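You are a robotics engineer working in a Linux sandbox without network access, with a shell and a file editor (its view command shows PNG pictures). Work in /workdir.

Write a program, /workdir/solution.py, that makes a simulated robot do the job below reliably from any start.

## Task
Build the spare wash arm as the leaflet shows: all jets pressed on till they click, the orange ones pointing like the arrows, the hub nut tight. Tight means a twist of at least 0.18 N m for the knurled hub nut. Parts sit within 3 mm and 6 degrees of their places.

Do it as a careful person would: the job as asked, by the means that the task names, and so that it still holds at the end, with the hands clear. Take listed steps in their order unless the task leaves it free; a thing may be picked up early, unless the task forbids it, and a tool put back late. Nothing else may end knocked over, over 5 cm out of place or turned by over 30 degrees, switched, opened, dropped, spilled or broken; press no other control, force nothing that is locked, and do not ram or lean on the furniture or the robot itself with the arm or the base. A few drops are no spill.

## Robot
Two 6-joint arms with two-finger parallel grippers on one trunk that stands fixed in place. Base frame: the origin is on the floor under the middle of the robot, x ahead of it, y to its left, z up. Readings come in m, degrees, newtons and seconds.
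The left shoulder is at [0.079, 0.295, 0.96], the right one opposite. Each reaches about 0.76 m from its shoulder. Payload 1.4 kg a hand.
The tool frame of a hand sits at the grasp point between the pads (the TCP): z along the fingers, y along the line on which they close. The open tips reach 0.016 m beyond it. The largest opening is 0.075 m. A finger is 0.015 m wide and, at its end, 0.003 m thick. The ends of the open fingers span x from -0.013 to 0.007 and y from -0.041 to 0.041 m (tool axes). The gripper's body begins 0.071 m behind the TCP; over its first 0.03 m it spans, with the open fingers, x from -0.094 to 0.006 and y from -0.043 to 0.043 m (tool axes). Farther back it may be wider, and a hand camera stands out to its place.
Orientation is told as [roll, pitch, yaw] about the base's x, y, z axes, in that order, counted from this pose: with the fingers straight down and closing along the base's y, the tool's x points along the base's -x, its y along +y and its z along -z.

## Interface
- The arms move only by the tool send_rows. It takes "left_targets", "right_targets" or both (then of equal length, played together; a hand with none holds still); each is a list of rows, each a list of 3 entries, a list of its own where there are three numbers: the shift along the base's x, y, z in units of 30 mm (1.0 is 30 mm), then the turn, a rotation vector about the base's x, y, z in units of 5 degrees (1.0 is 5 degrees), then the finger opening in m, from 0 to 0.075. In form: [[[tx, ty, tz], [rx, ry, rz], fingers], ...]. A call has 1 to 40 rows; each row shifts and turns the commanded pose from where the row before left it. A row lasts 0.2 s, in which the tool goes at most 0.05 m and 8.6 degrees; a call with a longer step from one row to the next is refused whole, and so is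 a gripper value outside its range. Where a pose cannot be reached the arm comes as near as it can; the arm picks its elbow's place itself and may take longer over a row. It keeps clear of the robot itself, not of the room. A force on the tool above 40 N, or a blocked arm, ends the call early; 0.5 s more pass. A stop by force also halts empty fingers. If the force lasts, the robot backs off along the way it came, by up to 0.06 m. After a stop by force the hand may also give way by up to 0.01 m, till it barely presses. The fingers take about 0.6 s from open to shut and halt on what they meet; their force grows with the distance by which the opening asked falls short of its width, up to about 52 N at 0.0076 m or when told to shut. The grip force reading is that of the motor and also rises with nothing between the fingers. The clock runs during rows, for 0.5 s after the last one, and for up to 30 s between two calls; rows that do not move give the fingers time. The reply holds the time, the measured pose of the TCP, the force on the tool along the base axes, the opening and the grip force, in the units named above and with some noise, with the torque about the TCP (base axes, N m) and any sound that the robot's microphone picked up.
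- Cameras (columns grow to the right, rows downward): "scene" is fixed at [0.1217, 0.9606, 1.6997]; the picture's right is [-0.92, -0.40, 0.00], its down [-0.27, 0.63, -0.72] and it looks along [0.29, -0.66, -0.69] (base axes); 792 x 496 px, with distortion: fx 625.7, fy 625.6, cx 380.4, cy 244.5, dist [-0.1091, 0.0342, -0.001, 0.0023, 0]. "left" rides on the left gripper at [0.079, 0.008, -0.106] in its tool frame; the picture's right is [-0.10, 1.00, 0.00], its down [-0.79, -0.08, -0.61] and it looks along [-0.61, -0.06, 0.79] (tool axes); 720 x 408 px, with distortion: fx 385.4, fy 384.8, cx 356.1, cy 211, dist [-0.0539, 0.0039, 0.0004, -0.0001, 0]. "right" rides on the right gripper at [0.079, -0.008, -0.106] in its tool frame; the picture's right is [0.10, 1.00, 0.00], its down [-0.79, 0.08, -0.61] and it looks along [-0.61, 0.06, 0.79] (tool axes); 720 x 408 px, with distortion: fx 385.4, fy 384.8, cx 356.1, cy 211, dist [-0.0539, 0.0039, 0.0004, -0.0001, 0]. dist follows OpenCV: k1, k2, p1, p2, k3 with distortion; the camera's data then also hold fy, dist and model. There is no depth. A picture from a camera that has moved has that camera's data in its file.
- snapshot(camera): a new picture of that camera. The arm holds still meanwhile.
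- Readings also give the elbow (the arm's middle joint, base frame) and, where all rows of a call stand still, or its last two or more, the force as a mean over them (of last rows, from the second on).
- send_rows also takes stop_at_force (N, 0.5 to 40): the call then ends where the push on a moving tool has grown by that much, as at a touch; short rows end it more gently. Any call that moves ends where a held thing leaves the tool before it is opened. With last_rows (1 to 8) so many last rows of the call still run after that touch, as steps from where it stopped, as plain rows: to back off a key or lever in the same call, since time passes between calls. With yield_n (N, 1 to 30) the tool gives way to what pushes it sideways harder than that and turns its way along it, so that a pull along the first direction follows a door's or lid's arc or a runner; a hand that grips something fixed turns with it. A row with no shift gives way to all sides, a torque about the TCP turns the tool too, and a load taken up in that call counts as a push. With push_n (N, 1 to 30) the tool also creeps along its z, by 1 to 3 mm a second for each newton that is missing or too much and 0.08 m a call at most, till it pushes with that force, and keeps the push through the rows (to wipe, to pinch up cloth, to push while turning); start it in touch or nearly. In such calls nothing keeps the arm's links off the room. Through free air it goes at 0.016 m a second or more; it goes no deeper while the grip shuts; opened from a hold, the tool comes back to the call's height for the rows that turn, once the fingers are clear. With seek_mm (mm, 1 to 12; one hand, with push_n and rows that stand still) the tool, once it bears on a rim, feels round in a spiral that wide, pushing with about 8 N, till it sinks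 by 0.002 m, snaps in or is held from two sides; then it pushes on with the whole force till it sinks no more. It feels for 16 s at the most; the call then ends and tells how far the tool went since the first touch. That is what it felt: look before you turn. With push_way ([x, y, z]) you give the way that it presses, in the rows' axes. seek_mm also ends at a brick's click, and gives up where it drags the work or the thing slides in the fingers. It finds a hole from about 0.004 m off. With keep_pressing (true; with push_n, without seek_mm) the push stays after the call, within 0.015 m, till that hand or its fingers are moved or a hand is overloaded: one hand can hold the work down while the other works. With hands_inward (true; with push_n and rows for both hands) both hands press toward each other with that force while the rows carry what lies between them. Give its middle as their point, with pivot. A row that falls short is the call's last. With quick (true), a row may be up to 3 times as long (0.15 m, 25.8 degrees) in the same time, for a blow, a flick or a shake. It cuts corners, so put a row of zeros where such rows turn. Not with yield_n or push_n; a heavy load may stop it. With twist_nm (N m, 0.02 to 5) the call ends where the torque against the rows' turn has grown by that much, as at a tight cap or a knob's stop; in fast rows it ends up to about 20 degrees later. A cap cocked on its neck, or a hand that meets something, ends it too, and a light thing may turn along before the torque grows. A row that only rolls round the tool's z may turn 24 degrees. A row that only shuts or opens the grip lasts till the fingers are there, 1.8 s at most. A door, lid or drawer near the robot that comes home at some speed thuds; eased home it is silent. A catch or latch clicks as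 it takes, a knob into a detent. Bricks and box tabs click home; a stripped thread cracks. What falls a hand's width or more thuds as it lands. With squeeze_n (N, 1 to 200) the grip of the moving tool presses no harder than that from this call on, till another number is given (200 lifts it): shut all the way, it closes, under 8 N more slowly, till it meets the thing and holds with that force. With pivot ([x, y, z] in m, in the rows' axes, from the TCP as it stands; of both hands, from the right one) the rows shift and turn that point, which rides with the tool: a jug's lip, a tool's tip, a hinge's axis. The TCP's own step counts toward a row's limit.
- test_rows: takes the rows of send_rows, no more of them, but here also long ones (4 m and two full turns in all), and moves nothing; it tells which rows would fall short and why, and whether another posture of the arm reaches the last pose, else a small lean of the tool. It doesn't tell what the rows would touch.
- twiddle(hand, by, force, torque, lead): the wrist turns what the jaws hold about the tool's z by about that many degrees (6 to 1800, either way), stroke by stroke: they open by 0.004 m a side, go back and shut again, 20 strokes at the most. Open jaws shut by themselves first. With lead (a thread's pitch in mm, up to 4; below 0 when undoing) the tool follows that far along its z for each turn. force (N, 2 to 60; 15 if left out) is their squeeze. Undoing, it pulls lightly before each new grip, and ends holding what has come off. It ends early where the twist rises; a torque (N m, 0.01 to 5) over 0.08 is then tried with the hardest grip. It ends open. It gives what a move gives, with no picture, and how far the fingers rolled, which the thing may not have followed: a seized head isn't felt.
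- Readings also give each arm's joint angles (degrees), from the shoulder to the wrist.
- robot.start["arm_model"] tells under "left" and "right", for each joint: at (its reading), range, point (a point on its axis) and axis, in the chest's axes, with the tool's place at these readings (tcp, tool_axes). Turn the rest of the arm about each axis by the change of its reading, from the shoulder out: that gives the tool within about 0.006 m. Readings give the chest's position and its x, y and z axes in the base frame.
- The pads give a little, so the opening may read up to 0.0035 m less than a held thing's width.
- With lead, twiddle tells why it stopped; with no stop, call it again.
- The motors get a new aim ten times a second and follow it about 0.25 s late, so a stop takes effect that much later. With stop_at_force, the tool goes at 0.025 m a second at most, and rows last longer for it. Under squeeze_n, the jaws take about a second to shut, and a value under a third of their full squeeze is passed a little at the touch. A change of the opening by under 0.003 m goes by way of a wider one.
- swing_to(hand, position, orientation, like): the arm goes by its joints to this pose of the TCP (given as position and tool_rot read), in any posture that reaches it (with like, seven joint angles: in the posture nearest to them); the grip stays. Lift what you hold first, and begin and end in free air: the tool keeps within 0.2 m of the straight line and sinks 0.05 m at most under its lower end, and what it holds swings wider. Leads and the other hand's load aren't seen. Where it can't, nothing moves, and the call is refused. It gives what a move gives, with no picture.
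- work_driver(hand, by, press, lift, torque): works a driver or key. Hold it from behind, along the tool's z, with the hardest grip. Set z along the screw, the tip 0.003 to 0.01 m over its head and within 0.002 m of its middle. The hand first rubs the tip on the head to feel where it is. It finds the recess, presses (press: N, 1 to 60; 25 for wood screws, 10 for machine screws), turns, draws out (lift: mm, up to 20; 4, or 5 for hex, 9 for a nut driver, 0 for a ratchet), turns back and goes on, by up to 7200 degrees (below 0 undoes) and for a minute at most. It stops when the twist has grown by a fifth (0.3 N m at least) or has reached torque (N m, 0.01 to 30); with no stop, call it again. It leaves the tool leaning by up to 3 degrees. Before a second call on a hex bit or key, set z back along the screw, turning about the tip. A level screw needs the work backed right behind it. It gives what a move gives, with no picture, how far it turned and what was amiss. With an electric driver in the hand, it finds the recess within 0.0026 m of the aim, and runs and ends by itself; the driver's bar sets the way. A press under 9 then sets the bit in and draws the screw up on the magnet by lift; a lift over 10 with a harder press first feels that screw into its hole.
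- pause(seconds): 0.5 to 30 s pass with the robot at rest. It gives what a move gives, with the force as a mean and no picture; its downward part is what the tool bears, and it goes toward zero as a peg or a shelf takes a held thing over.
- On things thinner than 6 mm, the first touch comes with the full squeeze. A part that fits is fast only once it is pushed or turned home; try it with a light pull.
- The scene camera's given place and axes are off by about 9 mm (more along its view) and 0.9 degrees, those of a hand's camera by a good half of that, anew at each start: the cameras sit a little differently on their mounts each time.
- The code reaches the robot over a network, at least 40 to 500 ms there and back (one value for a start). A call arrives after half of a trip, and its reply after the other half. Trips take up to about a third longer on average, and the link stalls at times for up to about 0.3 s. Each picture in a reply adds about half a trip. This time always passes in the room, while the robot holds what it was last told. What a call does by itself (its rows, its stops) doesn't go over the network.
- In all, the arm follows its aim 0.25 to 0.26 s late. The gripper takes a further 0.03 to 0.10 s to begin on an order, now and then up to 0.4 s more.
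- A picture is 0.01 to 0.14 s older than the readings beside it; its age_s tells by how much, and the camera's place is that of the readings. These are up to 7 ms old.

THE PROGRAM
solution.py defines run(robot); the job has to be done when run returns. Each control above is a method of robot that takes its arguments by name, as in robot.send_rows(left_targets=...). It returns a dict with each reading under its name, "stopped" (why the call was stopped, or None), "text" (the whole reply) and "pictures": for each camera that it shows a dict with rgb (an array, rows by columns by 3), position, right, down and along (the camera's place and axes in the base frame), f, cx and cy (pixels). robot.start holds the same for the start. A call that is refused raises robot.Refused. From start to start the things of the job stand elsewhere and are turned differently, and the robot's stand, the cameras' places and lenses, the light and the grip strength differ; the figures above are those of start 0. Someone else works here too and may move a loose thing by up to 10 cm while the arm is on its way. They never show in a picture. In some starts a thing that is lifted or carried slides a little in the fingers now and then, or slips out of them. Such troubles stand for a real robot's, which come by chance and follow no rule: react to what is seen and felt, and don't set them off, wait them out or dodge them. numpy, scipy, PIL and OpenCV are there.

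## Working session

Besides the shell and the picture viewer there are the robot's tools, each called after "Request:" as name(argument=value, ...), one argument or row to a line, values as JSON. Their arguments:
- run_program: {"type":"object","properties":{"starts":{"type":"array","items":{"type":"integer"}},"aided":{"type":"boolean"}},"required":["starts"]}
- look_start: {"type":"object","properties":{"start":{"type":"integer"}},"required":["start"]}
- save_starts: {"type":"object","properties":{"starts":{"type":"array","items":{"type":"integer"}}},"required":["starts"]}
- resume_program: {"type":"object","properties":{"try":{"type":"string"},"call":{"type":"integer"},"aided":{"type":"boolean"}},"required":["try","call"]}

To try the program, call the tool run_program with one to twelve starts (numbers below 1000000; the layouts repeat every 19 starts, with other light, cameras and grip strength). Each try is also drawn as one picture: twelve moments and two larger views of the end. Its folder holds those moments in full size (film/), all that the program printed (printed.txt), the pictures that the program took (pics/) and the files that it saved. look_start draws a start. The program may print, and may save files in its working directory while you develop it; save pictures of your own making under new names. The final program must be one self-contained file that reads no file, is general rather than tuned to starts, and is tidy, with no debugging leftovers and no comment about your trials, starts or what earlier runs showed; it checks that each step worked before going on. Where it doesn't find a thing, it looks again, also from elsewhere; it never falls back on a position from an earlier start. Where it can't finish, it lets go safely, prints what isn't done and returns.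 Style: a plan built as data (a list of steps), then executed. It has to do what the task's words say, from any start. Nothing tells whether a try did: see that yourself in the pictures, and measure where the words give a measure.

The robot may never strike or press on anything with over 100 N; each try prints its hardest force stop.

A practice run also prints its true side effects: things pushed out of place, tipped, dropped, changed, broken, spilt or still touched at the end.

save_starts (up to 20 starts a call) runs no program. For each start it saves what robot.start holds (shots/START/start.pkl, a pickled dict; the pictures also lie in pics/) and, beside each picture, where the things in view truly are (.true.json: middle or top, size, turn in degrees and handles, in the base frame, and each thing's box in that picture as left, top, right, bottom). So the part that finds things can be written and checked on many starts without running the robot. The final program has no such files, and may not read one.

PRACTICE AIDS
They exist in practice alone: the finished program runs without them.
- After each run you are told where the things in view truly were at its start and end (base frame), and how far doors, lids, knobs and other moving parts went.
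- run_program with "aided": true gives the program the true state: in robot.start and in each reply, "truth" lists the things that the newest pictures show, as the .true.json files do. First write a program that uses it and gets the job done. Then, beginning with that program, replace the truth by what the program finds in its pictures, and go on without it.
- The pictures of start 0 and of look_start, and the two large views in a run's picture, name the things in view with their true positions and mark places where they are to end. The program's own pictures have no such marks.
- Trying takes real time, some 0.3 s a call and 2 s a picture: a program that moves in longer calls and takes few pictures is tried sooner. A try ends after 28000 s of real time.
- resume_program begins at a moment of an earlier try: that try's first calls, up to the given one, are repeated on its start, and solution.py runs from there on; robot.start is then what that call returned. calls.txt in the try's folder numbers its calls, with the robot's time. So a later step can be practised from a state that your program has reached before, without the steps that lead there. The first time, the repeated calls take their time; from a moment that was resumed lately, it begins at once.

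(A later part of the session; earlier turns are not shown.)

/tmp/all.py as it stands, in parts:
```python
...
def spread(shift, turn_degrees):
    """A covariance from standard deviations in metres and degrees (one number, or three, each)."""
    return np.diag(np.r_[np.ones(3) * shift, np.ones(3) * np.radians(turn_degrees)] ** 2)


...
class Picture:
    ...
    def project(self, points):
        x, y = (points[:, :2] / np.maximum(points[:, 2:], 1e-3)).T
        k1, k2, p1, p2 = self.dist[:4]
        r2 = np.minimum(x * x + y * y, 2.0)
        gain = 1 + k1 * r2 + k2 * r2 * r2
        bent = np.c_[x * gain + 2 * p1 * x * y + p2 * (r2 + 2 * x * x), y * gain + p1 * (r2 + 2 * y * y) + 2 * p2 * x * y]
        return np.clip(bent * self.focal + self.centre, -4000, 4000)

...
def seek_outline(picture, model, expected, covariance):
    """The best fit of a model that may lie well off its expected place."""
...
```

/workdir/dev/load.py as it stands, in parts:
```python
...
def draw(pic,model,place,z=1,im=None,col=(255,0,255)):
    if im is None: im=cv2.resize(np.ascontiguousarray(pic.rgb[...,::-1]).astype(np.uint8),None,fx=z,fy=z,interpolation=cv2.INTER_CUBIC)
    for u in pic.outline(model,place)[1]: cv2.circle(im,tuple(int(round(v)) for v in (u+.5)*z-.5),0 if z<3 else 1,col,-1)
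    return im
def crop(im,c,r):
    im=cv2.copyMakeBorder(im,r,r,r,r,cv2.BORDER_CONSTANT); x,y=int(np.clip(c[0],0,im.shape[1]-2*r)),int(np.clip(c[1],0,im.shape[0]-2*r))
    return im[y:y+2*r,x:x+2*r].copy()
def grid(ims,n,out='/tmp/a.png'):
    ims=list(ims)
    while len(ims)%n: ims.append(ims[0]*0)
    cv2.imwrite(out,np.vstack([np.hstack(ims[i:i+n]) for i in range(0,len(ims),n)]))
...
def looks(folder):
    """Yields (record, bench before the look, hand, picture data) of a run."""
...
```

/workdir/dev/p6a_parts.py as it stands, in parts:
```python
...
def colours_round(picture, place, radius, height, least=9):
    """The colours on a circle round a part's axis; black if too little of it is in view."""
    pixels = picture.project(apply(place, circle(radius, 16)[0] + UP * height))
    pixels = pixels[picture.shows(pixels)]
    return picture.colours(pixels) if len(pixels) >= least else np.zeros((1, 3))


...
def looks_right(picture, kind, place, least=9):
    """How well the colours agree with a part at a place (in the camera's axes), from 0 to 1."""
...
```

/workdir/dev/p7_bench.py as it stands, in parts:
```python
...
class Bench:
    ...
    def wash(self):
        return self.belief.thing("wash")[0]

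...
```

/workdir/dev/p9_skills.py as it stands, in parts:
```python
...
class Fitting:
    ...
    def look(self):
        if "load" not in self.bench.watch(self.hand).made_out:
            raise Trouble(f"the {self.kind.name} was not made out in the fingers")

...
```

```bash
cd /workdir/dev; cat > t50.py <<'EOF'
exec(open('/workdir/dev/load.py').read())
ims=[]
for d in sorted(glob.glob('/workdir/runs/029_*')):
    k=0
    for r,get in looks(d):
        if 'measure_nut' not in r['caller']: continue
        b,h=get();p=b.look(h);kind,seat=b.mounted[-1]
        expected=inv(p.camera)@b.wash@seat
        p2=deepcopy(p)
        if seat[2,3]+kind.height<HUB_TOP: pass
        doubt=spread((0.0008,)*2+(0.004,),(1,1,.1))
        fit=seek_outline(p2,partial(part_edges,kind),expected,doubt)
        lr=looks_right(p,kind,fit.place,3)
        face=colours_round(p,fit.place,(kind.radius+kind.bore)/2,kind.height,3)
        print(d[-3:],r['n'],round(fit.support,2),fit.count,round(fit.strain,1),lr,np.median(face,0),len(face),gap(expected,fit.place)[:3]*1e3)
        if d[-3:] in('191','192','195') and k<4: ims.append(crop(draw(p,partial(part_edges,kind),fit.place,2),p.project(fit.place[None,:3,3])[0]*2,200))
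        k+=1
grid(ims,4)
EOF
python t50.py
```

```text
190 458 0.83 160 0.6 1.0 [210.59 180.68  54.31] 16 [-0.09  0.36  0.34]
190 467 0.85 154 0.8 1.0 [167.99 132.9   28.68] 16 [-0.28  0.27 -1.45]
190 476 0.87 158 0.6 1.0 [175.1  140.67  36.07] 16 [-0.19  0.24 -1.3 ]
190 486 0.86 155 0.9 1.0 [169.96 134.    30.81] 16 [-0.31  0.24 -1.58]
190 495 0.86 158 0.5 1.0 [167.31 130.77  32.06] 16 [-0.16  0.19 -1.23]
190 503 0.86 158 0.8 1.0 [182.78 145.81  33.66] 16 [-0.33  0.31 -1.62]
190 512 0.88 159 0.6 1.0 [180.62 145.67  35.61] 16 [-0.26  0.16 -1.25]
190 531 0.71 159 0.5 1.0 [245.59 219.14  67.48] 16 [ 0.03  0.27 -0.96]
191 522 0.72 159 0.7 1.0 [81.54 57.66  4.65] 16 [0.29 0.44 0.03]
191 532 0.72 159 0.6 0.0 [55.93 36.62  3.12] 16 [ 0.01  0.34 -1.02]
191 536 0.7 159 0.6 1.0 [82.9  57.59  5.03] 16 [-0.19  0.14 -1.96]
191 545 0.72 158 0.7 0.0 [53.08 34.97  3.17] 16 [-0.23  0.27 -0.82]
191 549 0.72 159 0.5 1.0 [77.68 54.41  4.41] 16 [-0.15  0.24 -1.15]
191 558 0.71 158 0.7 0.0 [44.75 28.21  1.81] 16 [ 0.07  0.33 -0.79]
191 562 0.7 159 0.6 1.0 [83.42 58.72  5.31] 16 [-0.22  0.15 -1.44]
191 570 0.71 158 0.7 0.0 [55.69 36.96  2.67] 16 [-0.17  0.19 -0.96]
191 574 0.74 160 0.5 1.0 [89.68 62.01  6.39] 16 [-0.12  0.28 -1.16]
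191 586 0.66 158 0.7 0.0 [47.87 31.67  2.24] 16 [-0.08  0.32 -0.93]
191 590 0.71 160 0.6 1.0 [94.83 67.39  7.33] 16 [-0.09  0.26 -1.48]
191 598 0.62 157 0.6 0.0 [47.89 30.12  2.25] 16 [ 0.01  0.21 -0.92]
191 602 0.72 160 0.6 1.0 [83.01 58.29  5.47] 16 [-0.1   0.3  -1.23]
191 619 0.75 160 0.4 1.0 [251.87 226.13  70.6 ] 16 [ 0.21  0.01 -0.63]
192 444 0.72 158 0.5 1.0 [91.45 67.2   8.21] 16 [-0.26  0.06  0.19]
192 452 0.7 154 0.6 0.0 [61.11 43.74  3.46] 16 [-0.34 -0.01 -1.15]
192 456 0.73 158 0.4 1.0 [96.43 71.36  9.07] 16 [-0.06 -0.06 -1.22]
192 466 0.74 153 0.6 0.0 [64.48 47.14  4.66] 16 [-0.33 -0.06 -1.44]
192 470 0.74 159 0.6 1.0 [90.89 67.55  8.46] 16 [-0.24 -0.06 -1.63]
192 478 0.73 159 0.6 1.0 [68.08 48.88  4.39] 16 [-0.33 -0.04 -1.27]
192 486 0.74 154 0.6 1.0 [70.91 51.62  4.8 ] 16 [-0.25 -0.05 -1.33]
192 498 0.71 159 0.5 1.0 [64.69 45.79  4.38] 16 [-0.22  0.   -1.36]
192 506 0.7 159 0.4 1.0 [64.93 47.26  4.13] 16 [-0.17  0.07 -1.11]
192 525 0.8 159 0.5 1.0 [221.63 197.11  57.79] 16 [ 0.13  0.19 -1.02]
193 431 0.72 159 1.1 1.0 [160.67 119.95  29.6 ] 16 [ 0.84 -0.09 -0.29]
193 442 0.7 155 0.4 1.0 [144.39 112.13  34.09] 16 [-0.01 -0.06 -0.71]
193 453 0.71 157 0.5 1.0 [148.92 115.31  36.09] 16 [ 0.01 -0.15 -1.52]
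193 461 0.72 158 0.7 1.0 [129.29  99.46  29.22] 16 [-0.2  -0.21 -1.81]
193 471 0.74 159 0.4 1.0 [146.61 112.33  32.01] 16 [-0.08 -0.07 -1.12]
193 480 0.73 159 0.8 1.0 [152.02 117.28  34.32] 16 [-0.19 -0.19 -1.6 ]
193 489 0.78 158 0.6 1.0 [143.44 107.4   30.1 ] 16 [-0.13 -0.06 -1.32]
193 517 0.47 159 5.0 1.0 [254.59 247.11  74.77] 16 [ 3.54 -0.03 -5.64]
193 522 0.78 158 0.7 1.0 [171.51 128.6   31.4 ] 16 [-0.06 -0.07 -0.8 ]
193 552 0.3 159 6.6 1.0 [186.15 145.15  36.36] 16 [ 3.94 -2.4  -9.5 ]
193 570 0.78 160 0.8 1.0 [173.01 130.88  32.31] 16 [0.34 0.05 0.38]
193 587 0.82 160 0.7 1.0 [176.92 135.82  31.9 ] 16 [ 0.09  0.19 -0.05]
195 381 0.84 159 0.6 1.0 [193.37 161.19  39.18] 16 [0.   0.41 1.52]
195 389 0.83 159 0.5 1.0 [146.33 113.33  23.59] 16 [-0.21  0.14 -1.21]
195 397 0.83 159 0.7 1.0 [168.87 131.79  29.6 ] 16 [-0.32  0.27 -1.81]
195 406 0.82 159 0.6 1.0 [169.96 133.7   28.43] 16 [-0.29  0.18 -1.39]
195 414 0.85 159 0.5 1.0 [159.6  125.72  27.85] 16 [-0.3   0.17 -1.35]
195 422 0.81 159 0.8 1.0 [155.2  122.7   27.29] 16 [-0.41  0.26 -1.76]
195 430 0.82 159 0.6 1.0 [166.79 130.76  30.24] 16 [-0.27  0.21 -1.23]
195 448 0.79 159 0.6 1.0 [238.1  207.88  49.7 ] 16 [ 0.08  0.36 -1.55]
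196 428 0.87 159 0.8 1.0 [182.73 144.85  31.29] 16 [-0.3   0.59  0.21]
196 437 0.82 157 0.9 1.0 [143.92 106.93  18.39] 16 [-0.3   0.59 -1.29]
196 447 0.8 146 1.0 1.0 [132.57  96.13  17.08] 16 [-0.25  0.71 -1.44]
196 455 0.84 155 1.0 1.0 [159.69 119.81  21.6 ] 16 [-0.38  0.58 -1.38]
196 463 0.84 152 0.9 1.0 [163.96 123.51  23.34] 16 [-0.32  0.52 -1.31]
196 472 0.81 151 1.0 1.0 [159.27 117.81  22.29] 16 [-0.42  0.57 -1.46]
196 482 0.8 158 1.0 1.0 [138.62 102.91  19.58] 16 [-0.41  0.62 -1.6 ]
196 500 0.74 159 0.7 1.0 [220.55 182.    41.88] 16 [ 0.11  0.42 -0.41]
197 460 0.75 159 0.8 1.0 [96.88 71.61  9.44] 16 [ 0.17  0.16 -0.16]
197 471 0.73 142 0.7 1.0 [72.12 52.84  8.69] 14 [-0.07  0.04 -1.19]
197 483 0.75 153 0.7 1.0 [74.98 54.81  9.69] 16 [ 0.14  0.14 -1.03]
197 491 0.74 157 0.9 1.0 [70.36 51.92  8.45] 16 [ 0.16  0.2  -1.42]
197 499 0.72 158 0.7 1.0 [74.19 56.21  9.51] 16 [ 0.05  0.16 -1.47]
197 507 0.71 156 0.7 1.0 [68.55 52.21  7.94] 16 [ 0.22  0.26 -1.24]
197 515 0.69 158 0.7 1.0 [68.05 49.77  7.11] 16 [ 0.08  0.1  -1.34]
197 545 0.38 150 8.7 1.0 [85.08 62.61  7.9 ] 16 [ 4.61 -4.58 -6.81]
197 551 0.69 159 0.7 1.0 [107.14  79.43  10.4 ] 16 [-0.1   0.17 -1.23]
197 567 0.73 159 0.4 1.0 [121.36  90.22  14.19] 16 [-0.02  0.2   0.44]
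198 390 0.89 159 0.3 1.0 [197.13 150.18  30.46] 16 [-0.18  0.11  0.25]
198 402 0.86 158 0.7 1.0 [133.12  93.65  12.16] 16 [-0.4   0.16 -1.31]
198 414 0.86 158 0.7 1.0 [127.3   89.62  11.81] 16 [-0.41  0.18 -1.51]
198 422 0.86 158 0.8 1.0 [122.16  86.5   11.58] 16 [-0.37  0.2  -1.51]
198 430 0.87 158 0.7 1.0 [141.19 100.16  14.18] 16 [-0.43  0.19 -1.44]
198 438 0.87 157 0.7 1.0 [114.64  79.74   9.95] 16 [-0.44  0.12 -1.17]
198 446 0.86 158 0.7 1.0 [104.01  72.22   7.7 ] 16 [-0.41  0.13 -1.46]
198 466 0.84 160 0.8 1.0 [202.34 161.31  30.84] 16 [ 0.07  0.38 -1.14]
199 387 0.88 159 0.9 1.0 [165.73 137.14  32.66] 16 [-0.25  0.67 -0.36]
199 395 0.82 158 0.9 1.0 [110.98  87.38  19.26] 16 [-0.21  0.62 -1.22]
199 404 0.83 158 1.0 1.0 [100.32  78.8   22.89] 16 [-0.43  0.52 -1.27]
199 413 0.85 156 0.7 1.0 [113.4   88.11  20.02] 16 [-0.25  0.4  -0.99]
199 425 0.87 157 0.8 1.0 [123.63  96.06  23.83] 16 [-0.3   0.42 -1.75]
199 436 0.86 158 0.7 1.0 [122.38  95.55  25.69] 16 [-0.34  0.36 -1.1 ]
199 444 0.81 158 0.9 1.0 [123.4   96.85  27.41] 16 [-0.34  0.47 -1.74]
199 463 0.8 160 0.6 1.0 [204.57 177.57  42.35] 16 [ 0.    0.36 -0.85]
200 334 0.86 159 0.5 1.0 [178.83 146.36  38.48] 16 [-0.29  0.18  0.02]
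200 345 0.87 157 0.7 1.0 [138.28 103.53  26.82] 16 [-0.42  0.08 -1.11]
200 354 0.87 157 0.8 1.0 [131.46  98.67  21.9 ] 16 [-0.32  0.1  -1.42]
200 363 0.85 157 0.8 1.0 [138.02 103.39  25.4 ] 16 [-0.37  0.12 -1.55]
200 373 0.87 157 0.7 1.0 [130.63  98.03  27.2 ] 16 [-0.41  0.14 -1.41]
200 382 0.85 158 0.6 1.0 [137.5  102.73  25.69] 16 [-0.37  0.13 -1.31]
200 390 0.86 157 0.8 1.0 [144.69 108.7   27.06] 16 [-0.42  0.19 -1.63]
200 416 0.8 159 0.6 1.0 [214.65 185.83  46.81] 16 [-0.1   0.23 -0.6 ]
201 438 0.74 159 0.8 1.0 [118.35  79.31   8.29] 16 [ 0.4   0.19 -0.58]
201 448 0.74 155 0.5 1.0 [92.06 60.47  4.89] 16 [-0.15 -0.07 -1.18]
201 456 0.74 159 0.6 1.0 [85.72 56.06  4.71] 16 [-0.1  -0.02 -1.39]
201 464 0.74 156 0.6 1.0 [83.31 54.31  4.45] 16 [-0.13 -0.09 -1.42]
201 473 0.75 159 0.8 1.0 [87.72 57.2   5.01] 16 [-0.2  -0.09 -1.4 ]
201 481 0.71 154 0.4 1.0 [80.11 52.21  4.02] 16 [-0.03  0.03 -1.17]
201 489 0.71 158 0.3 1.0 [87.61 56.51  5.17] 16 [ 0.04  0.03 -1.21]
201 514 0.81 159 0.4 1.0 [254.64 226.09  66.8 ] 16 [ 0.19  0.   -0.81]
202 495 0.86 160 0.7 1.0 [177.87 141.3   28.81] 16 [-0.35  0.36  0.77]
202 505 0.84 157 0.6 1.0 [146.2  108.42  16.22] 16 [-0.3   0.22 -1.15]
202 517 0.86 157 0.7 1.0 [155.59 116.42  18.91] 16 [-0.41  0.19 -1.49]
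202 526 0.86 157 0.6 1.0 [175.69 135.48  23.47] 16 [-0.37  0.17 -1.43]
202 534 0.86 158 0.8 1.0 [160.64 122.37  20.54] 16 [-0.47  0.15 -1.48]
202 543 0.88 159 0.8 1.0 [171.16 130.74  22.26] 16 [-0.4   0.24 -1.55]
202 551 0.85 159 0.6 1.0 [187.53 148.14  28.55] 16 [-0.34  0.15 -1.28]
202 572 0.84 159 0.6 1.0 [191.03 159.81  34.89] 16 [-0.01  0.27 -1.32]
```

View /tmp/a.png

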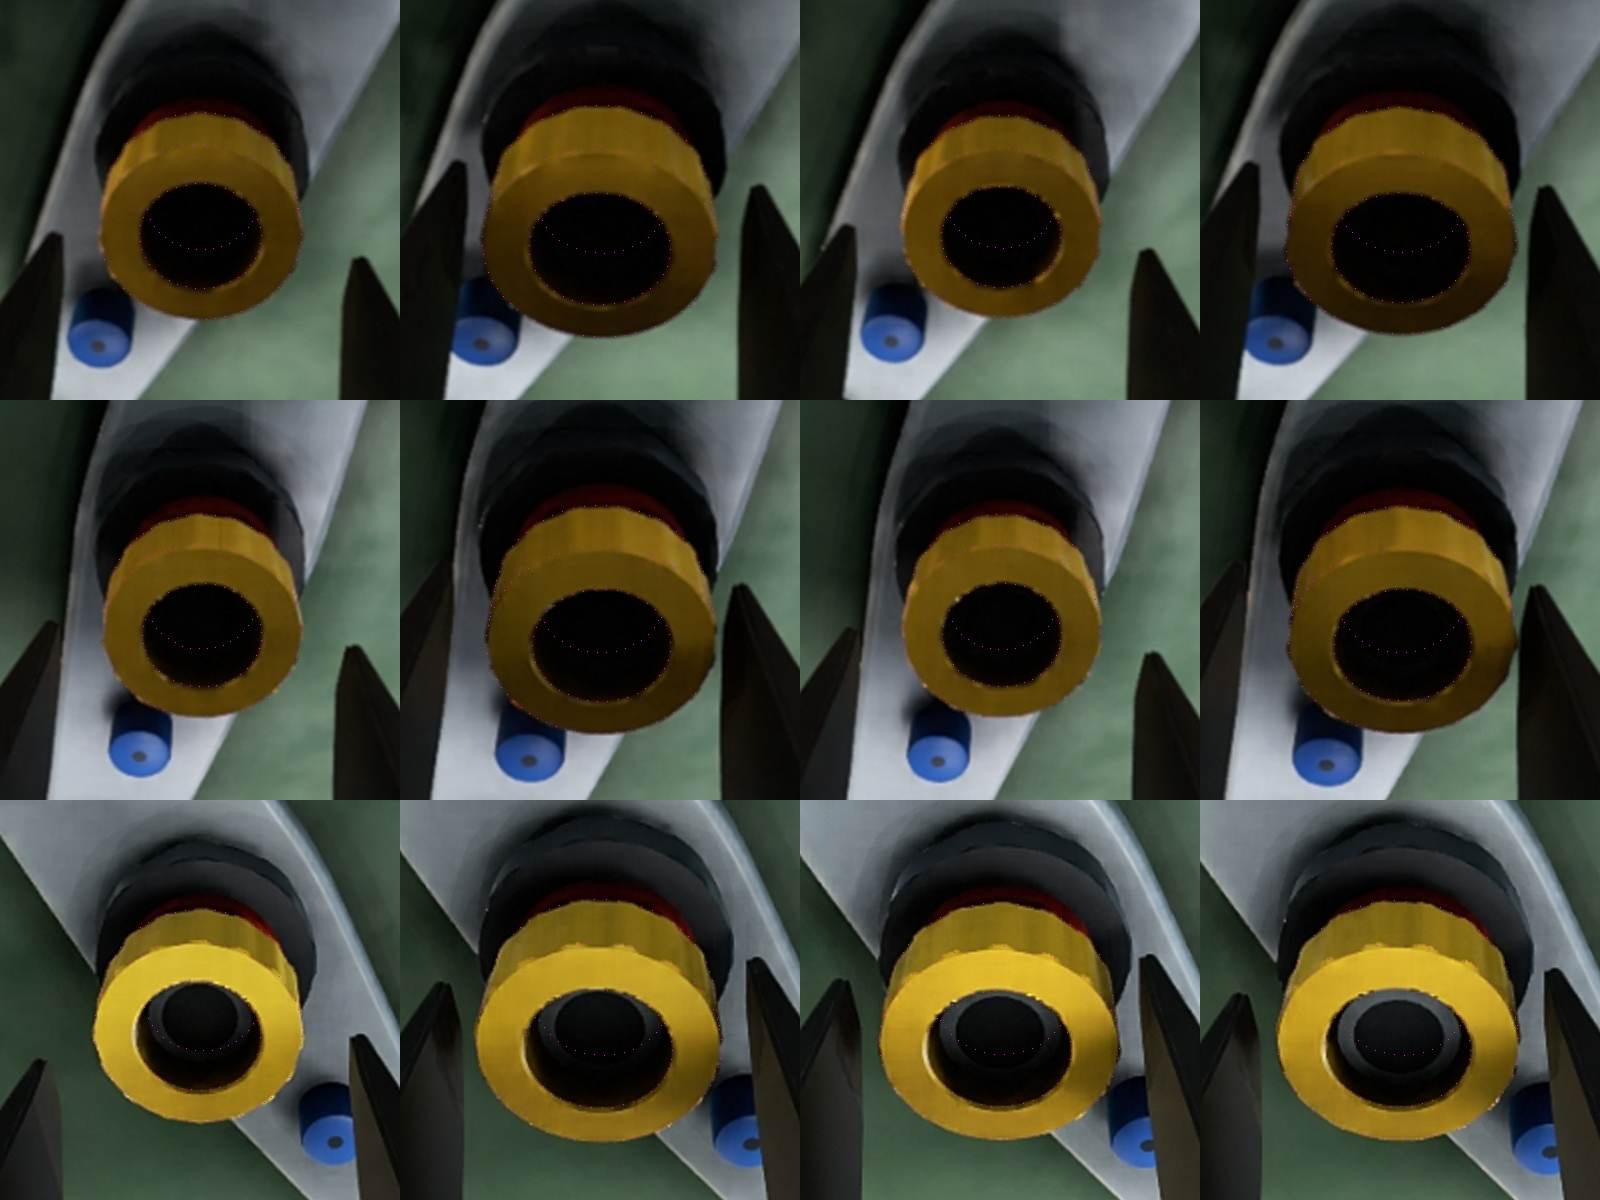

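```bash
cd /workdir/runs; tail -45 029_start197/calls.txt | cut -c1-200; grep -h "wind\|stopped in" 029_*/log.txt | cut -c1-120
```

```text
524 1095.0 s send_rows
525 1096.3 s send_rows
526 1097.5 s send_rows
527 1098.8 s send_rows
528 1100.1 s send_rows
529 1101.3 s send_rows
530 1102.6 s send_rows
531 1103.9 s send_rows
532 1105.1 s send_rows
533 1106.4 s send_rows
534 1107.7 s send_rows
535 1109.0 s send_rows
536 1110.3 s send_rows
537 1111.6 s send_rows
538 1112.9 s send_rows
539 1114.2 s send_rows
540 1115.4 s send_rows
541 1116.7 s send_rows
542 1118.2 s send_rows
543 1119.8 s send_rows
544 1125.8 s send_rows
545 1126.1 s snapshot
546 1134.1 s send_rows
547 1136.8 s send_rows
548 1141.8 s send_rows
549 1142.2 s snapshot
550 1153.4 s send_rows
551 1153.8 s snapshot
552 1157.0 s send_rows
553 1158.7 s send_rows
554 1160.4 s send_rows
555 1162.1 s send_rows
556 1163.8 s send_rows
557 1166.0 s send_rows
558 1167.2 s send_rows
559 1169.5 s send_rows
560 1170.8 s send_rows
561 1172.1 s send_rows
562 1173.3 s send_rows
563 1174.6 s send_rows
564 1176.0 s send_rows
565 1177.7 s send_rows
566 1180.2 s send_rows
567 1180.5 s snapshot
568 1186.8 s send_rows
      > 518 stopped in row 16 (left hand): the torque grew by the amount asked; the commanded pose is now the measured o
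    wind 0.45
      > 606 stopped in row 19 (right hand): the torque grew by the amount asked; the commanded pose is now the measured 
    wind 0.47
      > 511 stopped in row 17 (right hand): the torque grew by the amount asked; the commanded pose is now the measured 
    wind 0.48
      > 495 stopped in row 17 (right hand): the torque grew by the amount asked; the commanded pose is now the measured 
    wind 0.48
      > 529 stopped in row 2 (right hand): the torque grew by the amount asked; the commanded pose is now the measured o
    wind 0.45
      > 578 stopped in row 2 (right hand): the torque grew by the amount asked; the commanded pose is now the measured o
    wind 0.58
      > 434 stopped in row 16 (left hand): the torque grew by the amount asked; the commanded pose is now the measured o
    wind 0.45
      > 486 stopped in row 17 (left hand): the torque grew by the amount asked; the commanded pose is now the measured o
    wind 0.47
      > 520 stopped in row 17 (right hand): the torque grew by the amount asked; the commanded pose is now the measured 
    wind 0.38
      > 558 stopped in row 2 (right hand): the torque grew by the amount asked; the commanded pose is now the measured o
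    wind 0.48
      > 450 stopped in row 17 (left hand): the torque grew by the amount asked; the commanded pose is now the measured o
    wind 0.53
      > 448 stopped in row 16 (left hand): the torque grew by the amount asked; the commanded pose is now the measured o
    wind 0.47
      > 395 stopped in row 13 (left hand): the torque grew by the amount asked; the commanded pose is now the measured o
    wind 0.44
      > 494 stopped in row 17 (right hand): the torque grew by the amount asked; the commanded pose is now the measured 
    wind 0.46
      > 559 stopped in row 17 (left hand): the torque grew by the amount asked; the commanded pose is now the measured o
    wind 0.44
```

```bash
cd /workdir/runs; for x in "190 31" "190 168" "190 174" "192 295" "198 28" "199 321"; do set -- $x; echo "== $x"; grep -v "^        " 029_start$1/log.txt | grep -B6 -A3 "TROUBLE $2 " | cut -c1-260; done
```

```text
== 190 31
round jet flat 0.98 [506.48 212.19 752.29] h-0
hub nut flat 0.74 [380.37 128.46 752.51] h0
bring the pegs within reach [26 calls 56s cpu 21]
press on round jet 1 [26 calls 56s cpu 21]
  pick 26 left round jet flat 0.93 [395.48 281.2  752.4 ] h1 cost 1.9 y1 t20 -> y-11 t20 False
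      fit 31 wash 0.74 113 0.4
  TROUBLE 31 the round jet does not lie as noted
    inspect 34 round jet None 16.0 []
    inspect 34 round jet None 19.2 []
    inspect 34 round jet None 22.4 []
== 190 168
    lined 155 [ 0.04  0.11 11.69  2.53 -0.42 90.05] inhand [-0.05 -0.09 -0.35 -0.1   0.13  0.  ]
      > 159 heard: snap
    pressed True [ 0.62 -0.05 -1.98] y29 t27 90.3 F 8.4
    inspect 165 round jet [-0.06  0.05 -0.55  0.08 -0.2  -0.  ] 16.0 ['[-65.0 0.0 24] y125 T0', '[-118.0 0.0 24] y179 T0', '[65.0 0.0 24] y150 T0', '[118.0 0.0 24] y93 T0']
press on drive jet 1 [165 calls 279s cpu 45]
  pick 165 left drive jet flat 0.75 [347.63  51.46 740.7 ] h15 cost 2.6 y15 t20 -> y-1 t20 False
  TROUBLE 168 the drive jet does not lie as noted
    inspect 171 drive jet None 16.0 []
    inspect 171 drive jet None 19.2 []
    inspect 171 drive jet None 22.4 []
== 190 174
    inspect 171 drive jet None 16.0 []
    inspect 171 drive jet None 19.2 []
    inspect 171 drive jet None 22.4 []
    inspect 171 drive jet None 24.0 []
  pick 171 left drive jet leaning 0.80 [356.24  53.22 743.01] h-172 cost 5.0 y-162 t-30 -> y-20 t5 [452.92 101.26 748.37]
      > 174 left hand out of reach, approached as far as the arm can: row 6 (row 6: joint 6 at its end (1 is at the shoulder); short by 0.005 m and 1.0 degrees)
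  TROUBLE 174 the arm was stopped on its way
    inspect 178 drive jet None 16.0 []
    inspect 178 drive jet None 19.2 []
    inspect 178 drive jet None 22.4 []
== 192 295
      look 284 [ 0.05  0.04 77.95 -1.36  1.71 60.28] true ['[0.0 1.0 98] y151 T0']
      look 286 [ 1.14  1.52 55.89  1.1  -1.78 60.62] true ['[1.0 1.0 76] y152 T2']
      look 289 [ 0.55 -1.26 47.76  0.34 -0.58 58.93] true ['[1.0 -2.0 68] y150 T1']
    lined 290 [ 0.83 -0.51 48.57  0.52 -0.68 58.62] inhand [ 0.69  1.02  1.16 -0.14  0.22 -0.  ]
    pressed False [ 1.57  1.28 26.42] y21 t31 59.6 F 17.3
      look 295 [-0.83  1.67 27.6   0.86 -0.03 59.73] true ['[-1.0 1.0 48] y151 T0']
  TROUBLE 295 the slip ring was not made out in the fingers
    inspect 306 slip ring None 16.0 []
    inspect 306 slip ring None 33.6 []
    inspect 306 slip ring None 51.2 []
== 198 28
drive jet flat 0.96 [501.81 -87.63 750.52] h-82
drive jet flat 0.94 [548.27 158.31 750.33] h-162
round jet flat 0.85 [519.22  -0.53 750.33] h-0
bearing collar flat 0.77 [ 514.85 -231.92  742.22] h-0
bring the pegs within reach [26 calls 56s cpu 25]
  pick 26 right round jet flat 0.85 [519.22  -0.53 750.33] h-0 cost 2.7 y30 t20 -> y40 t20 [479.04  52.06 750.49]
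  TROUBLE 28 the round jet does not lie as noted
  pick 29 left round jet flat 0.95 [543.52 200.89 751.83] h-3 cost 1.2 y-3 t10 -> y-10 t10 [481.7  231.98 751.92]
    width 0.0179
  pick 45 left drive jet flat 0.94 [547.89 158.64 751.56] h-162 cost 2.4 y8 t10 -> y80 t10 [473.17 312.38 751.71]
== 199 321
    lined 305 [-0.54 -1.27 25.33 -0.1   0.49 80.  ] inhand [ 0.04  0.   -0.06  0.16  0.12  0.  ]
    pressed True [ 0.   -0.42 -1.86] y-31 t5 79.9 F 5.9
    inspect 316 hub seal [-0.05  0.31  0.35 -0.08 -0.01  0.  ] 36.0 ['[0.0 0.0 40] y171 T0']
put on the hub nut [316 calls 574s cpu 70]
  pick 316 right hub nut flat 0.69 [ 365.34 -252.97  740.31] h-0 cost 2.2 y40 t25 -> y40 t25 False
      fit 319 wash 0.56 127 1.6
  TROUBLE 321 the hub nut does not lie as noted
    inspect 325 hub nut None 44.0 []
    inspect 325 hub nut None 50.4 []
    inspect 325 hub nut None 56.8 []
```

```bash
cd /workdir/runs; python -c "
import cv2,numpy as np
fs=['029_start190/o0031','029_start190/o0168','029_start192/o0295','029_start198/o0028','029_start199/o0321','029_start192/o0417']
ims=[cv2.resize(cv2.imread(f+'_trouble.jpg'),None,fx=.65,fy=.65,interpolation=cv2.INTER_AREA) for f in fs]
cv2.imwrite('/tmp/a.png',np.vstack([np.hstack(ims[i:i+2]) for i in range(0,6,2)]))"; grep -B32 "TROUBLE 160 " 029_start191/log.txt | cut -c1-150
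```

```text
         131 ['trim'] [ 0.96  1.14 12.68 -0.82  0.21 80.37] F [-3.1  0.2  0.1]
         132 ['trim'] [ 1.57  3.06 17.95 -0.56 -0.1  80.08] F [-2.5  0.7 -1.5]
         133 ['trim'] [ 1.73  3.98 16.06 -0.46 -0.06 79.77] F [-1.8  1.4  0.3]
         134 ['trim'] [ 0.32  0.95 14.03 -0.79  0.62 79.84] F [-3.4  0.3  0.2]
    lined 134 [ 0.32  0.95 14.03 -0.79  0.62 79.84] inhand [-0.22  0.24 -0.1   0.01  0.02  0.  ]
         135 ['trim'] [ 1.57  3.27  8.57 -0.77  0.15 80.11] F [-0.6  0.4  1. ]
         136 ['trim'] [ 1.68  3.82  7.77 -0.65  0.1  80.07] F [-0.8  0.8  3. ]
         137 ['trim'] [ 1.72  3.66  7.49 -0.76  0.24 80.28] F [-2.3  0.8  0.4]
         138 ['trim'] [ 1.77  2.49  7.72 -1.19  0.73 80.46] F [-2.8  1.4  0.3]
         139 ['trim'] [ 2.87  5.02  7.48 -1.03  0.46 80.49] F [-1.8  0.4  1.8]
         140 ['trim'] [ 2.68  4.59  7.7  -1.2   0.86 80.46] F [-2.7  0.7  0.1]
         141 ['trim'] [ 2.34  4.19  8.62 -1.25  1.09 80.49] F [-2.9  1.6  0. ]
         142 ['trim'] [ 2.11  3.73  8.1  -1.29  1.14 80.37] F [ 0.6  0.  -0.8]
         143 ['line'] [ 1.45  2.15 25.35  0.16 -0.66 78.97] F [ 3.7 -1.5  0.4]
      look 144 [ 0.95  1.88 25.1   0.23 -0.58 78.98] true ['[-115.0 2.0 49] y175 T1']
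         145 ['trim'] [ 1.76  3.22 21.87  0.18 -0.68 79.08] F [1.4 0.3 0.6]
         146 ['trim'] [ 1.85  3.51 16.74  0.02 -0.31 78.8 ] F [-1.3  0.8  0.5]
      look 147 [ 1.78  3.45 16.97  0.09 -0.29 78.73] true ['[-114.0 4.0 41] y175 T0']
         148 ['trim'] [ 1.    2.45 12.16 -0.1   0.44 78.57] F [ 3.6 -0.7  0.4]
         149 ['trim'] [ 2.59  4.81 18.61 -0.08 -0.06 78.75] F [-2.   0.7 -0.7]
         150 ['trim'] [ 2.59  5.24 20.11 -0.03 -0.02 78.62] F [ 1.4 -0.9  0.3]
         151 ['trim'] [ 1.    1.54 15.39 -0.63  1.12 78.79] F [-2.6  2.3 -0.9]
         152 ['trim'] [ 2.26  4.43 13.01 -0.38  0.69 78.67] F [ 2.3 -1.4 -1.3]
    lined 152 [ 2.26  4.43 13.01 -0.38  0.69 78.67] inhand [-0.24  0.26 -0.12 -0.01  0.03  0.  ]
         153 ['trim'] [ 2.17  3.48  9.64 -0.66  1.   78.65] F [-1.7  0.6  0.6]
         154 ['trim'] [ 1.93  3.22  8.27 -0.71  1.2  78.56] F [-2.8  1.8  0.3]
         155 ['trim'] [ 1.93  3.85  8.67 -0.63  1.26 78.35] F [ 2.  -0.4 -0.9]
         156 ['trim'] [ 2.08  4.05  7.57 -0.67  1.36 78.04] F [-5.2  1.8  0.2]
         157 ['trim'] [ 2.12  4.74  8.29 -0.45  1.23 77.63] F [ 4.5 -3.1  1.5]
         158 ['trim'] [ 2.56  4.56 12.09 -0.53  1.05 77.87] F [ 2.1 -0.4 -0.2]
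         159 ['trim'] [ 2.57  4.85  8.36 -0.61  1.27 77.69] F [ 2.8 -1.   2.1]
         160 ['trim'] [ 2.15  5.17  7.97 -0.55  1.18 77.33] F [ 3.4 -1.4  3. ]
  TROUBLE 160 the round jet did not go on
```

View /tmp/a.png

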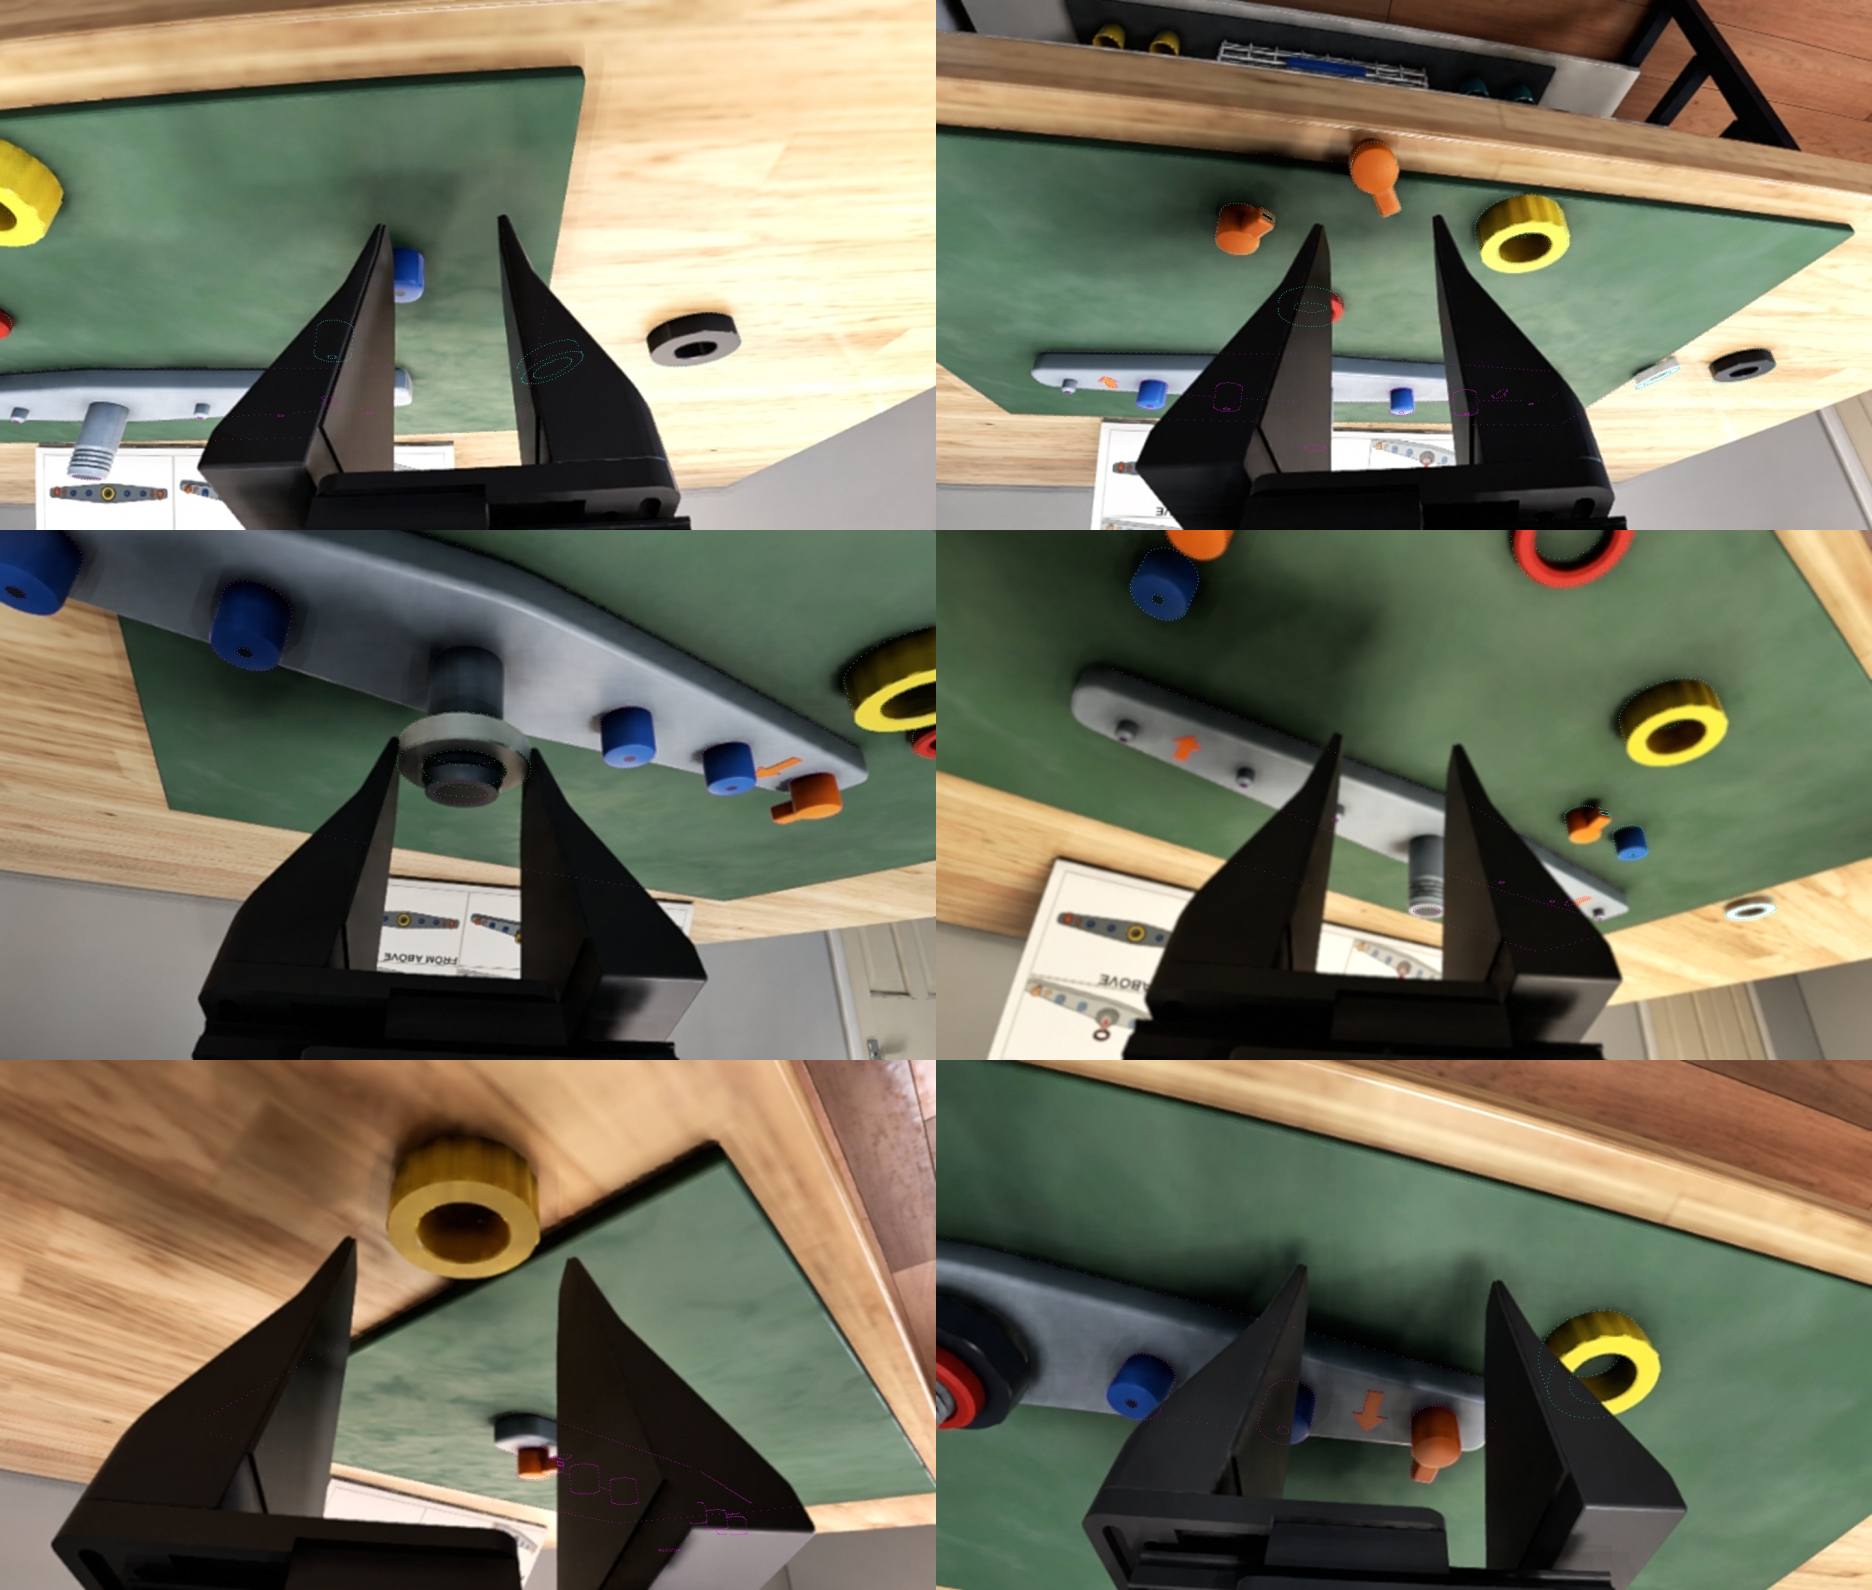

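```bash
cd /workdir/runs; grep -B110 "TROUBLE 160 " 029_start191/log.txt | head -80 | cut -c1-170; for d in 029_*; do echo $d $(grep -c lined $d/log.txt) $(grep -c "'trim'" $d/log.txt); done
```

```text
      look 57 [-1.12 -1.1  18.16 -0.21  0.4  79.15] true ['[-119.0 0.0 42] y175 T0']
         58 ['trim'] [ 0.93  2.71 24.    0.05 -0.48 79.32] F [-2.5  0.7  0.3]
         59 ['trim'] [ 1.19  2.4  15.97 -0.34 -0.08 79.85] F [ 1.7 -0.8  0.6]
      look 60 [ 1.1   2.39 15.97 -0.3  -0.03 79.82] true ['[-117.0 3.0 40] y176 T0']
         61 ['trim'] [ 1.45  2.79 11.31 -0.42  0.15 79.66] F [ 1.4 -0.4  1.5]
         62 ['trim'] [ 0.12  0.12 10.98 -0.6   0.78 79.33] F [ 0.   0.  -0.9]
    lined 62 [ 0.12  0.12 10.98 -0.6   0.78 79.33] inhand [-0.16  0.28 -0.02  0.04 -0.04 -0.  ]
         63 ['trim'] [ 1.95  2.76  7.38 -0.59  0.42 79.18] F [-3.8  0.7  0.6]
         64 ['trim'] [ 2.27  3.46  7.81 -0.59  0.41 79.01] F [-1.6  0.8  2.5]
         65 ['trim'] [ 2.37  3.68  8.39 -0.75  0.81 78.99] F [1.1 0.  0.5]
         66 ['trim'] [ 2.32  3.92  8.13 -0.79  1.04 78.82] F [0.4 0.6 0.8]
         67 ['trim'] [ 2.38  3.77 10.96 -0.85  1.13 78.76] F [ 3.7 -0.9  0.5]
         68 ['trim'] [ 1.85  2.23  7.99 -1.11  1.59 78.82] F [-2.1  1.9  0.2]
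         69 ['trim'] [ 3.01  4.13  7.6  -1.09  1.35 78.78] F [-1.  -0.5  3.6]
         70 ['trim'] [ 2.49  3.23 10.02 -1.07  1.45 78.23] F [-0.3  0.5 -0.4]
         71 ['line'] [ 1.16  2.73 23.52  0.25 -0.54 79.32] F [ 0.7 -0.8  0.6]
      look 72 [ 0.81  2.24 22.22  0.16 -0.39 79.28] true ['[-117.0 3.0 46] y176 T0']
         73 ['trim'] [ 2.01  2.94 17.11 -0.27 -0.22 79.6 ] F [-2.4  1.3  0.3]
         74 ['trim'] [ 1.98  2.35 18.15 -0.43 -0.07 79.47] F [-0.2  0.   0.6]
      look 75 [ 1.98  2.64 18.8  -0.29 -0.09 79.41] true ['[-116.0 4.0 43] y176 T0']
         76 ['trim'] [ 1.79  2.99 15.82 -0.24  0.08 79.31] F [-1.2  1.3 -0.2]
         77 ['trim'] [ 1.33  1.75 14.67 -0.51  0.53 78.98] F [-4.1  0.8 -0.3]
         78 ['trim'] [ 1.75  3.07 13.87 -0.38  0.49 78.89] F [-2.8  1.4  0. ]
         79 ['trim'] [ 1.84  3.94 20.2  -0.21  0.39 78.61] F [-0.7  0.3  0.2]
         80 ['trim'] [ 2.47  4.42 17.29 -0.42  0.46 78.75] F [ 1.9 -0.4  0. ]
    lined 80 [ 2.47  4.42 17.29 -0.42  0.46 78.75] inhand [-0.18  0.28 -0.02  0.03 -0.04 -0.  ]
         81 ['trim'] [ 2.14  4.55  8.44 -0.52  1.05 78.33] F [ 2.  -0.5  3.4]
         82 ['trim'] [ 2.35  4.42  9.35 -0.59  1.02 78.35] F [ 1.5  0.2 -0.2]
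         83 ['trim'] [ 1.88  3.97  8.08 -0.73  1.56 78.1 ] F [-1.8  0.4  0.7]
         84 ['trim'] [ 2.29  5.11  8.79 -0.54  1.32 78.26] F [ 4.4 -1.8  1.1]
         85 ['trim'] [ 3.01  5.91  8.1  -0.5   0.89 78.76] F [ 2.9 -1.5  1.5]
         86 ['trim'] [ 1.95  4.43  7.93 -0.74  1.68 78.5 ] F [-4.4  2.1 -0.5]
         87 ['trim'] [ 3.85  7.37 14.37 -0.66  0.96 78.67] F [ 3.4 -1.1  0.2]
         88 ['trim'] [ 2.5   5.01  8.35 -1.1   2.09 78.42] F [ 2.4 -0.3  3.2]
         89 ['line'] [ 1.57  3.29 25.37  0.18 -0.61 79.06] F [-1.2  0.2 -1.1]
      look 90 [ 1.09  2.93 25.32  0.18 -0.57 79.02] true ['[-117.0 3.0 49] y175 T0']
         91 ['trim'] [ 2.16  3.63 19.75 -0.29 -0.18 79.41] F [-2.9  1.2 -0.2]
         92 ['trim'] [ 2.34  4.48 20.99 -0.3  -0.05 79.36] F [-3.6  2.1 -0.2]
      look 93 [ 2.22  4.47 21.4  -0.24 -0.06 79.38] true ['[-116.0 4.0 45] y176 T0']
         94 ['trim'] [ 1.59  3.08 18.36 -0.46  0.39 79.44] F [-3.4  0.7  0. ]
         95 ['trim'] [ 2.67  4.79 15.62 -0.51  0.24 79.23] F [-2.3  1.6 -0.1]
         96 ['trim'] [ 1.84  2.75 15.26 -0.77  0.84 78.93] F [-4.2  2.2 -1.2]
         97 ['trim'] [ 2.23  3.31 13.95 -0.77  0.84 78.64] F [ 1.1 -0.6  1.2]
         98 ['trim'] [ 2.42  4.78 22.23 -0.5   0.77 78.15] F [-1.6  1.9  0.2]
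    lined 98 [ 2.42  4.78 22.23 -0.5   0.77 78.15] inhand [-0.17  0.25 -0.06  0.   -0.01 -0.  ]
         99 ['trim'] [ 3.    5.49 10.19 -0.74  1.06 78.27] F [ 3.3 -1.3  0.6]
         100 ['trim'] [ 3.17  5.6   9.7  -0.65  0.83 78.1 ] F [ 3.2 -0.8  0.1]
         101 ['trim'] [ 3.85  6.39  9.37 -0.62  0.58 77.82] F [-2.4  1.3 -0.1]
         102 ['trim'] [ 3.45  6.34 10.21 -0.64  0.96 77.49] F [-3.2  1.5  0.2]
         103 ['trim'] [ 3.35  5.83  9.98 -0.66  1.01 77.38] F [-0.8  0.4 -0.4]
         104 ['trim'] [ 4.01  7.42  8.17 -0.4   0.48 77.49] F [ 2.7 -1.6  0.5]
         105 ['trim'] [ 3.28  6.42  8.62 -0.51  0.92 77.37] F [ 3.3 -1.4  2.6]
         106 ['trim'] [ 2.81  5.1   8.14 -0.73  1.29 77.37] F [-4.2  2.   0.4]
         107 ['line'] [ 1.88  4.9  25.59  0.59 -1.08 79.02] F [-2.6  1.2 -0.9]
      look 108 [ 1.79  4.68 25.74  0.58 -1.09 78.98] true ['[-115.0 7.0 50] y175 T1']
         109 ['trim'] [ 2.74  4.46 23.52  0.12 -1.   79.75] F [-2.4  1.3  0.6]
         110 ['trim'] [ 3.    5.33 20.02  0.03 -0.79 79.61] F [ 2.1 -1.   0.4]
      look 111 [ 2.8   5.08 19.65  0.01 -0.73 79.6 ] true ['[-114.0 7.0 43] y176 T1']
         112 ['trim'] [ 3.03  6.01 15.9  -0.02 -0.5  79.38] F [0.8 0.1 0.5]
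         113 ['trim'] [ 2.37  5.15 17.97 -0.15  0.05 79.16] F [-2.7  1.2 -0.1]
         114 ['trim'] [ 1.4   2.85 15.13 -0.52  0.69 79.31] F [-3.1  2.  -0.1]
         115 ['trim'] [ 1.37  2.76 14.29 -0.52  0.64 79.16] F [ 3.  -2.4 -0.7]
         116 ['trim'] [ 1.81  3.65 19.25 -0.44  0.52 78.99] F [-0.7 -0.1  0.7]
    lined 116 [ 1.81  3.65 19.25 -0.44  0.52 78.99] inhand [-0.21  0.26 -0.08 -0.   -0.01  0.  ]
         117 ['trim'] [ 2.21  4.06 12.36 -0.55  0.58 79.06] F [-1.9  1.3  0.1]
         118 ['trim'] [ 2.81  5.17  8.28 -0.46  0.38 78.83] F [ 4.4 -1.2  2. ]
         119 ['trim'] [ 2.59  4.22  8.99 -0.63  0.62 78.63] F [ 3.5 -1.1  0.3]
         120 ['trim'] [ 1.75  2.34  8.94 -0.84  1.13 78.41] F [-0.8  0.2  0.5]
         121 ['trim'] [ 2.38  5.27  8.32 -0.46  0.87 78.14] F [ 3.2 -1.   1.9]
         122 ['trim'] [ 1.74  3.17  7.44 -0.75  1.05 78.19] F [-2.7  1.1  0.9]
         123 ['trim'] [ 1.85  4.49  7.15 -0.44  0.87 77.74] F [-1.   0.5  2.2]
         124 ['trim'] [ 1.53  3.94  8.85 -0.51  1.04 78.03] F [ 2.6 -0.4 -0.5]
         125 ['line'] [ 1.45  5.05 27.31  0.5  -1.12 79.14] F [ 3.3 -1.6 -0.7]
      look 126 [ 1.23  4.8  27.1   0.5  -1.02 79.12] true ['[-118.0 6.0 51] y175 T1']
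         127 ['trim'] [ 3.14  5.34 26.71 -0.01 -1.29 80.13] F [-3.   0.9  0. ]
         128 ['trim'] [ 1.98  2.81 18.7  -0.42 -0.4  80.01] F [-3.   0.9 -0.3]
      look 129 [ 1.21  3.28 19.32 -0.3  -0.35 80.03] true ['[-118.0 5.0 43] y176 T1']
         130 ['trim'] [ 1.57  2.8  14.23 -0.59 -0.14 80.41] F [-1.8  0.2  0.1]
         131 ['trim'] [ 0.96  1.14 12.68 -0.82  0.21 80.37] F [-3.1  0.2  0.1]
         132 ['trim'] [ 1.57  3.06 17.95 -0.56 -0.1  80.08] F [-2.5  0.7 -1.5]
029_start190 13 67
029_start191 17 150
029_start192 11 45
029_start193 16 121
029_start195 10 34
029_start196 16 112
029_start197 14 109
029_start198 10 45
029_start199 12 76
029_start200 11 53
029_start201 11 48
029_start202 19 136
```

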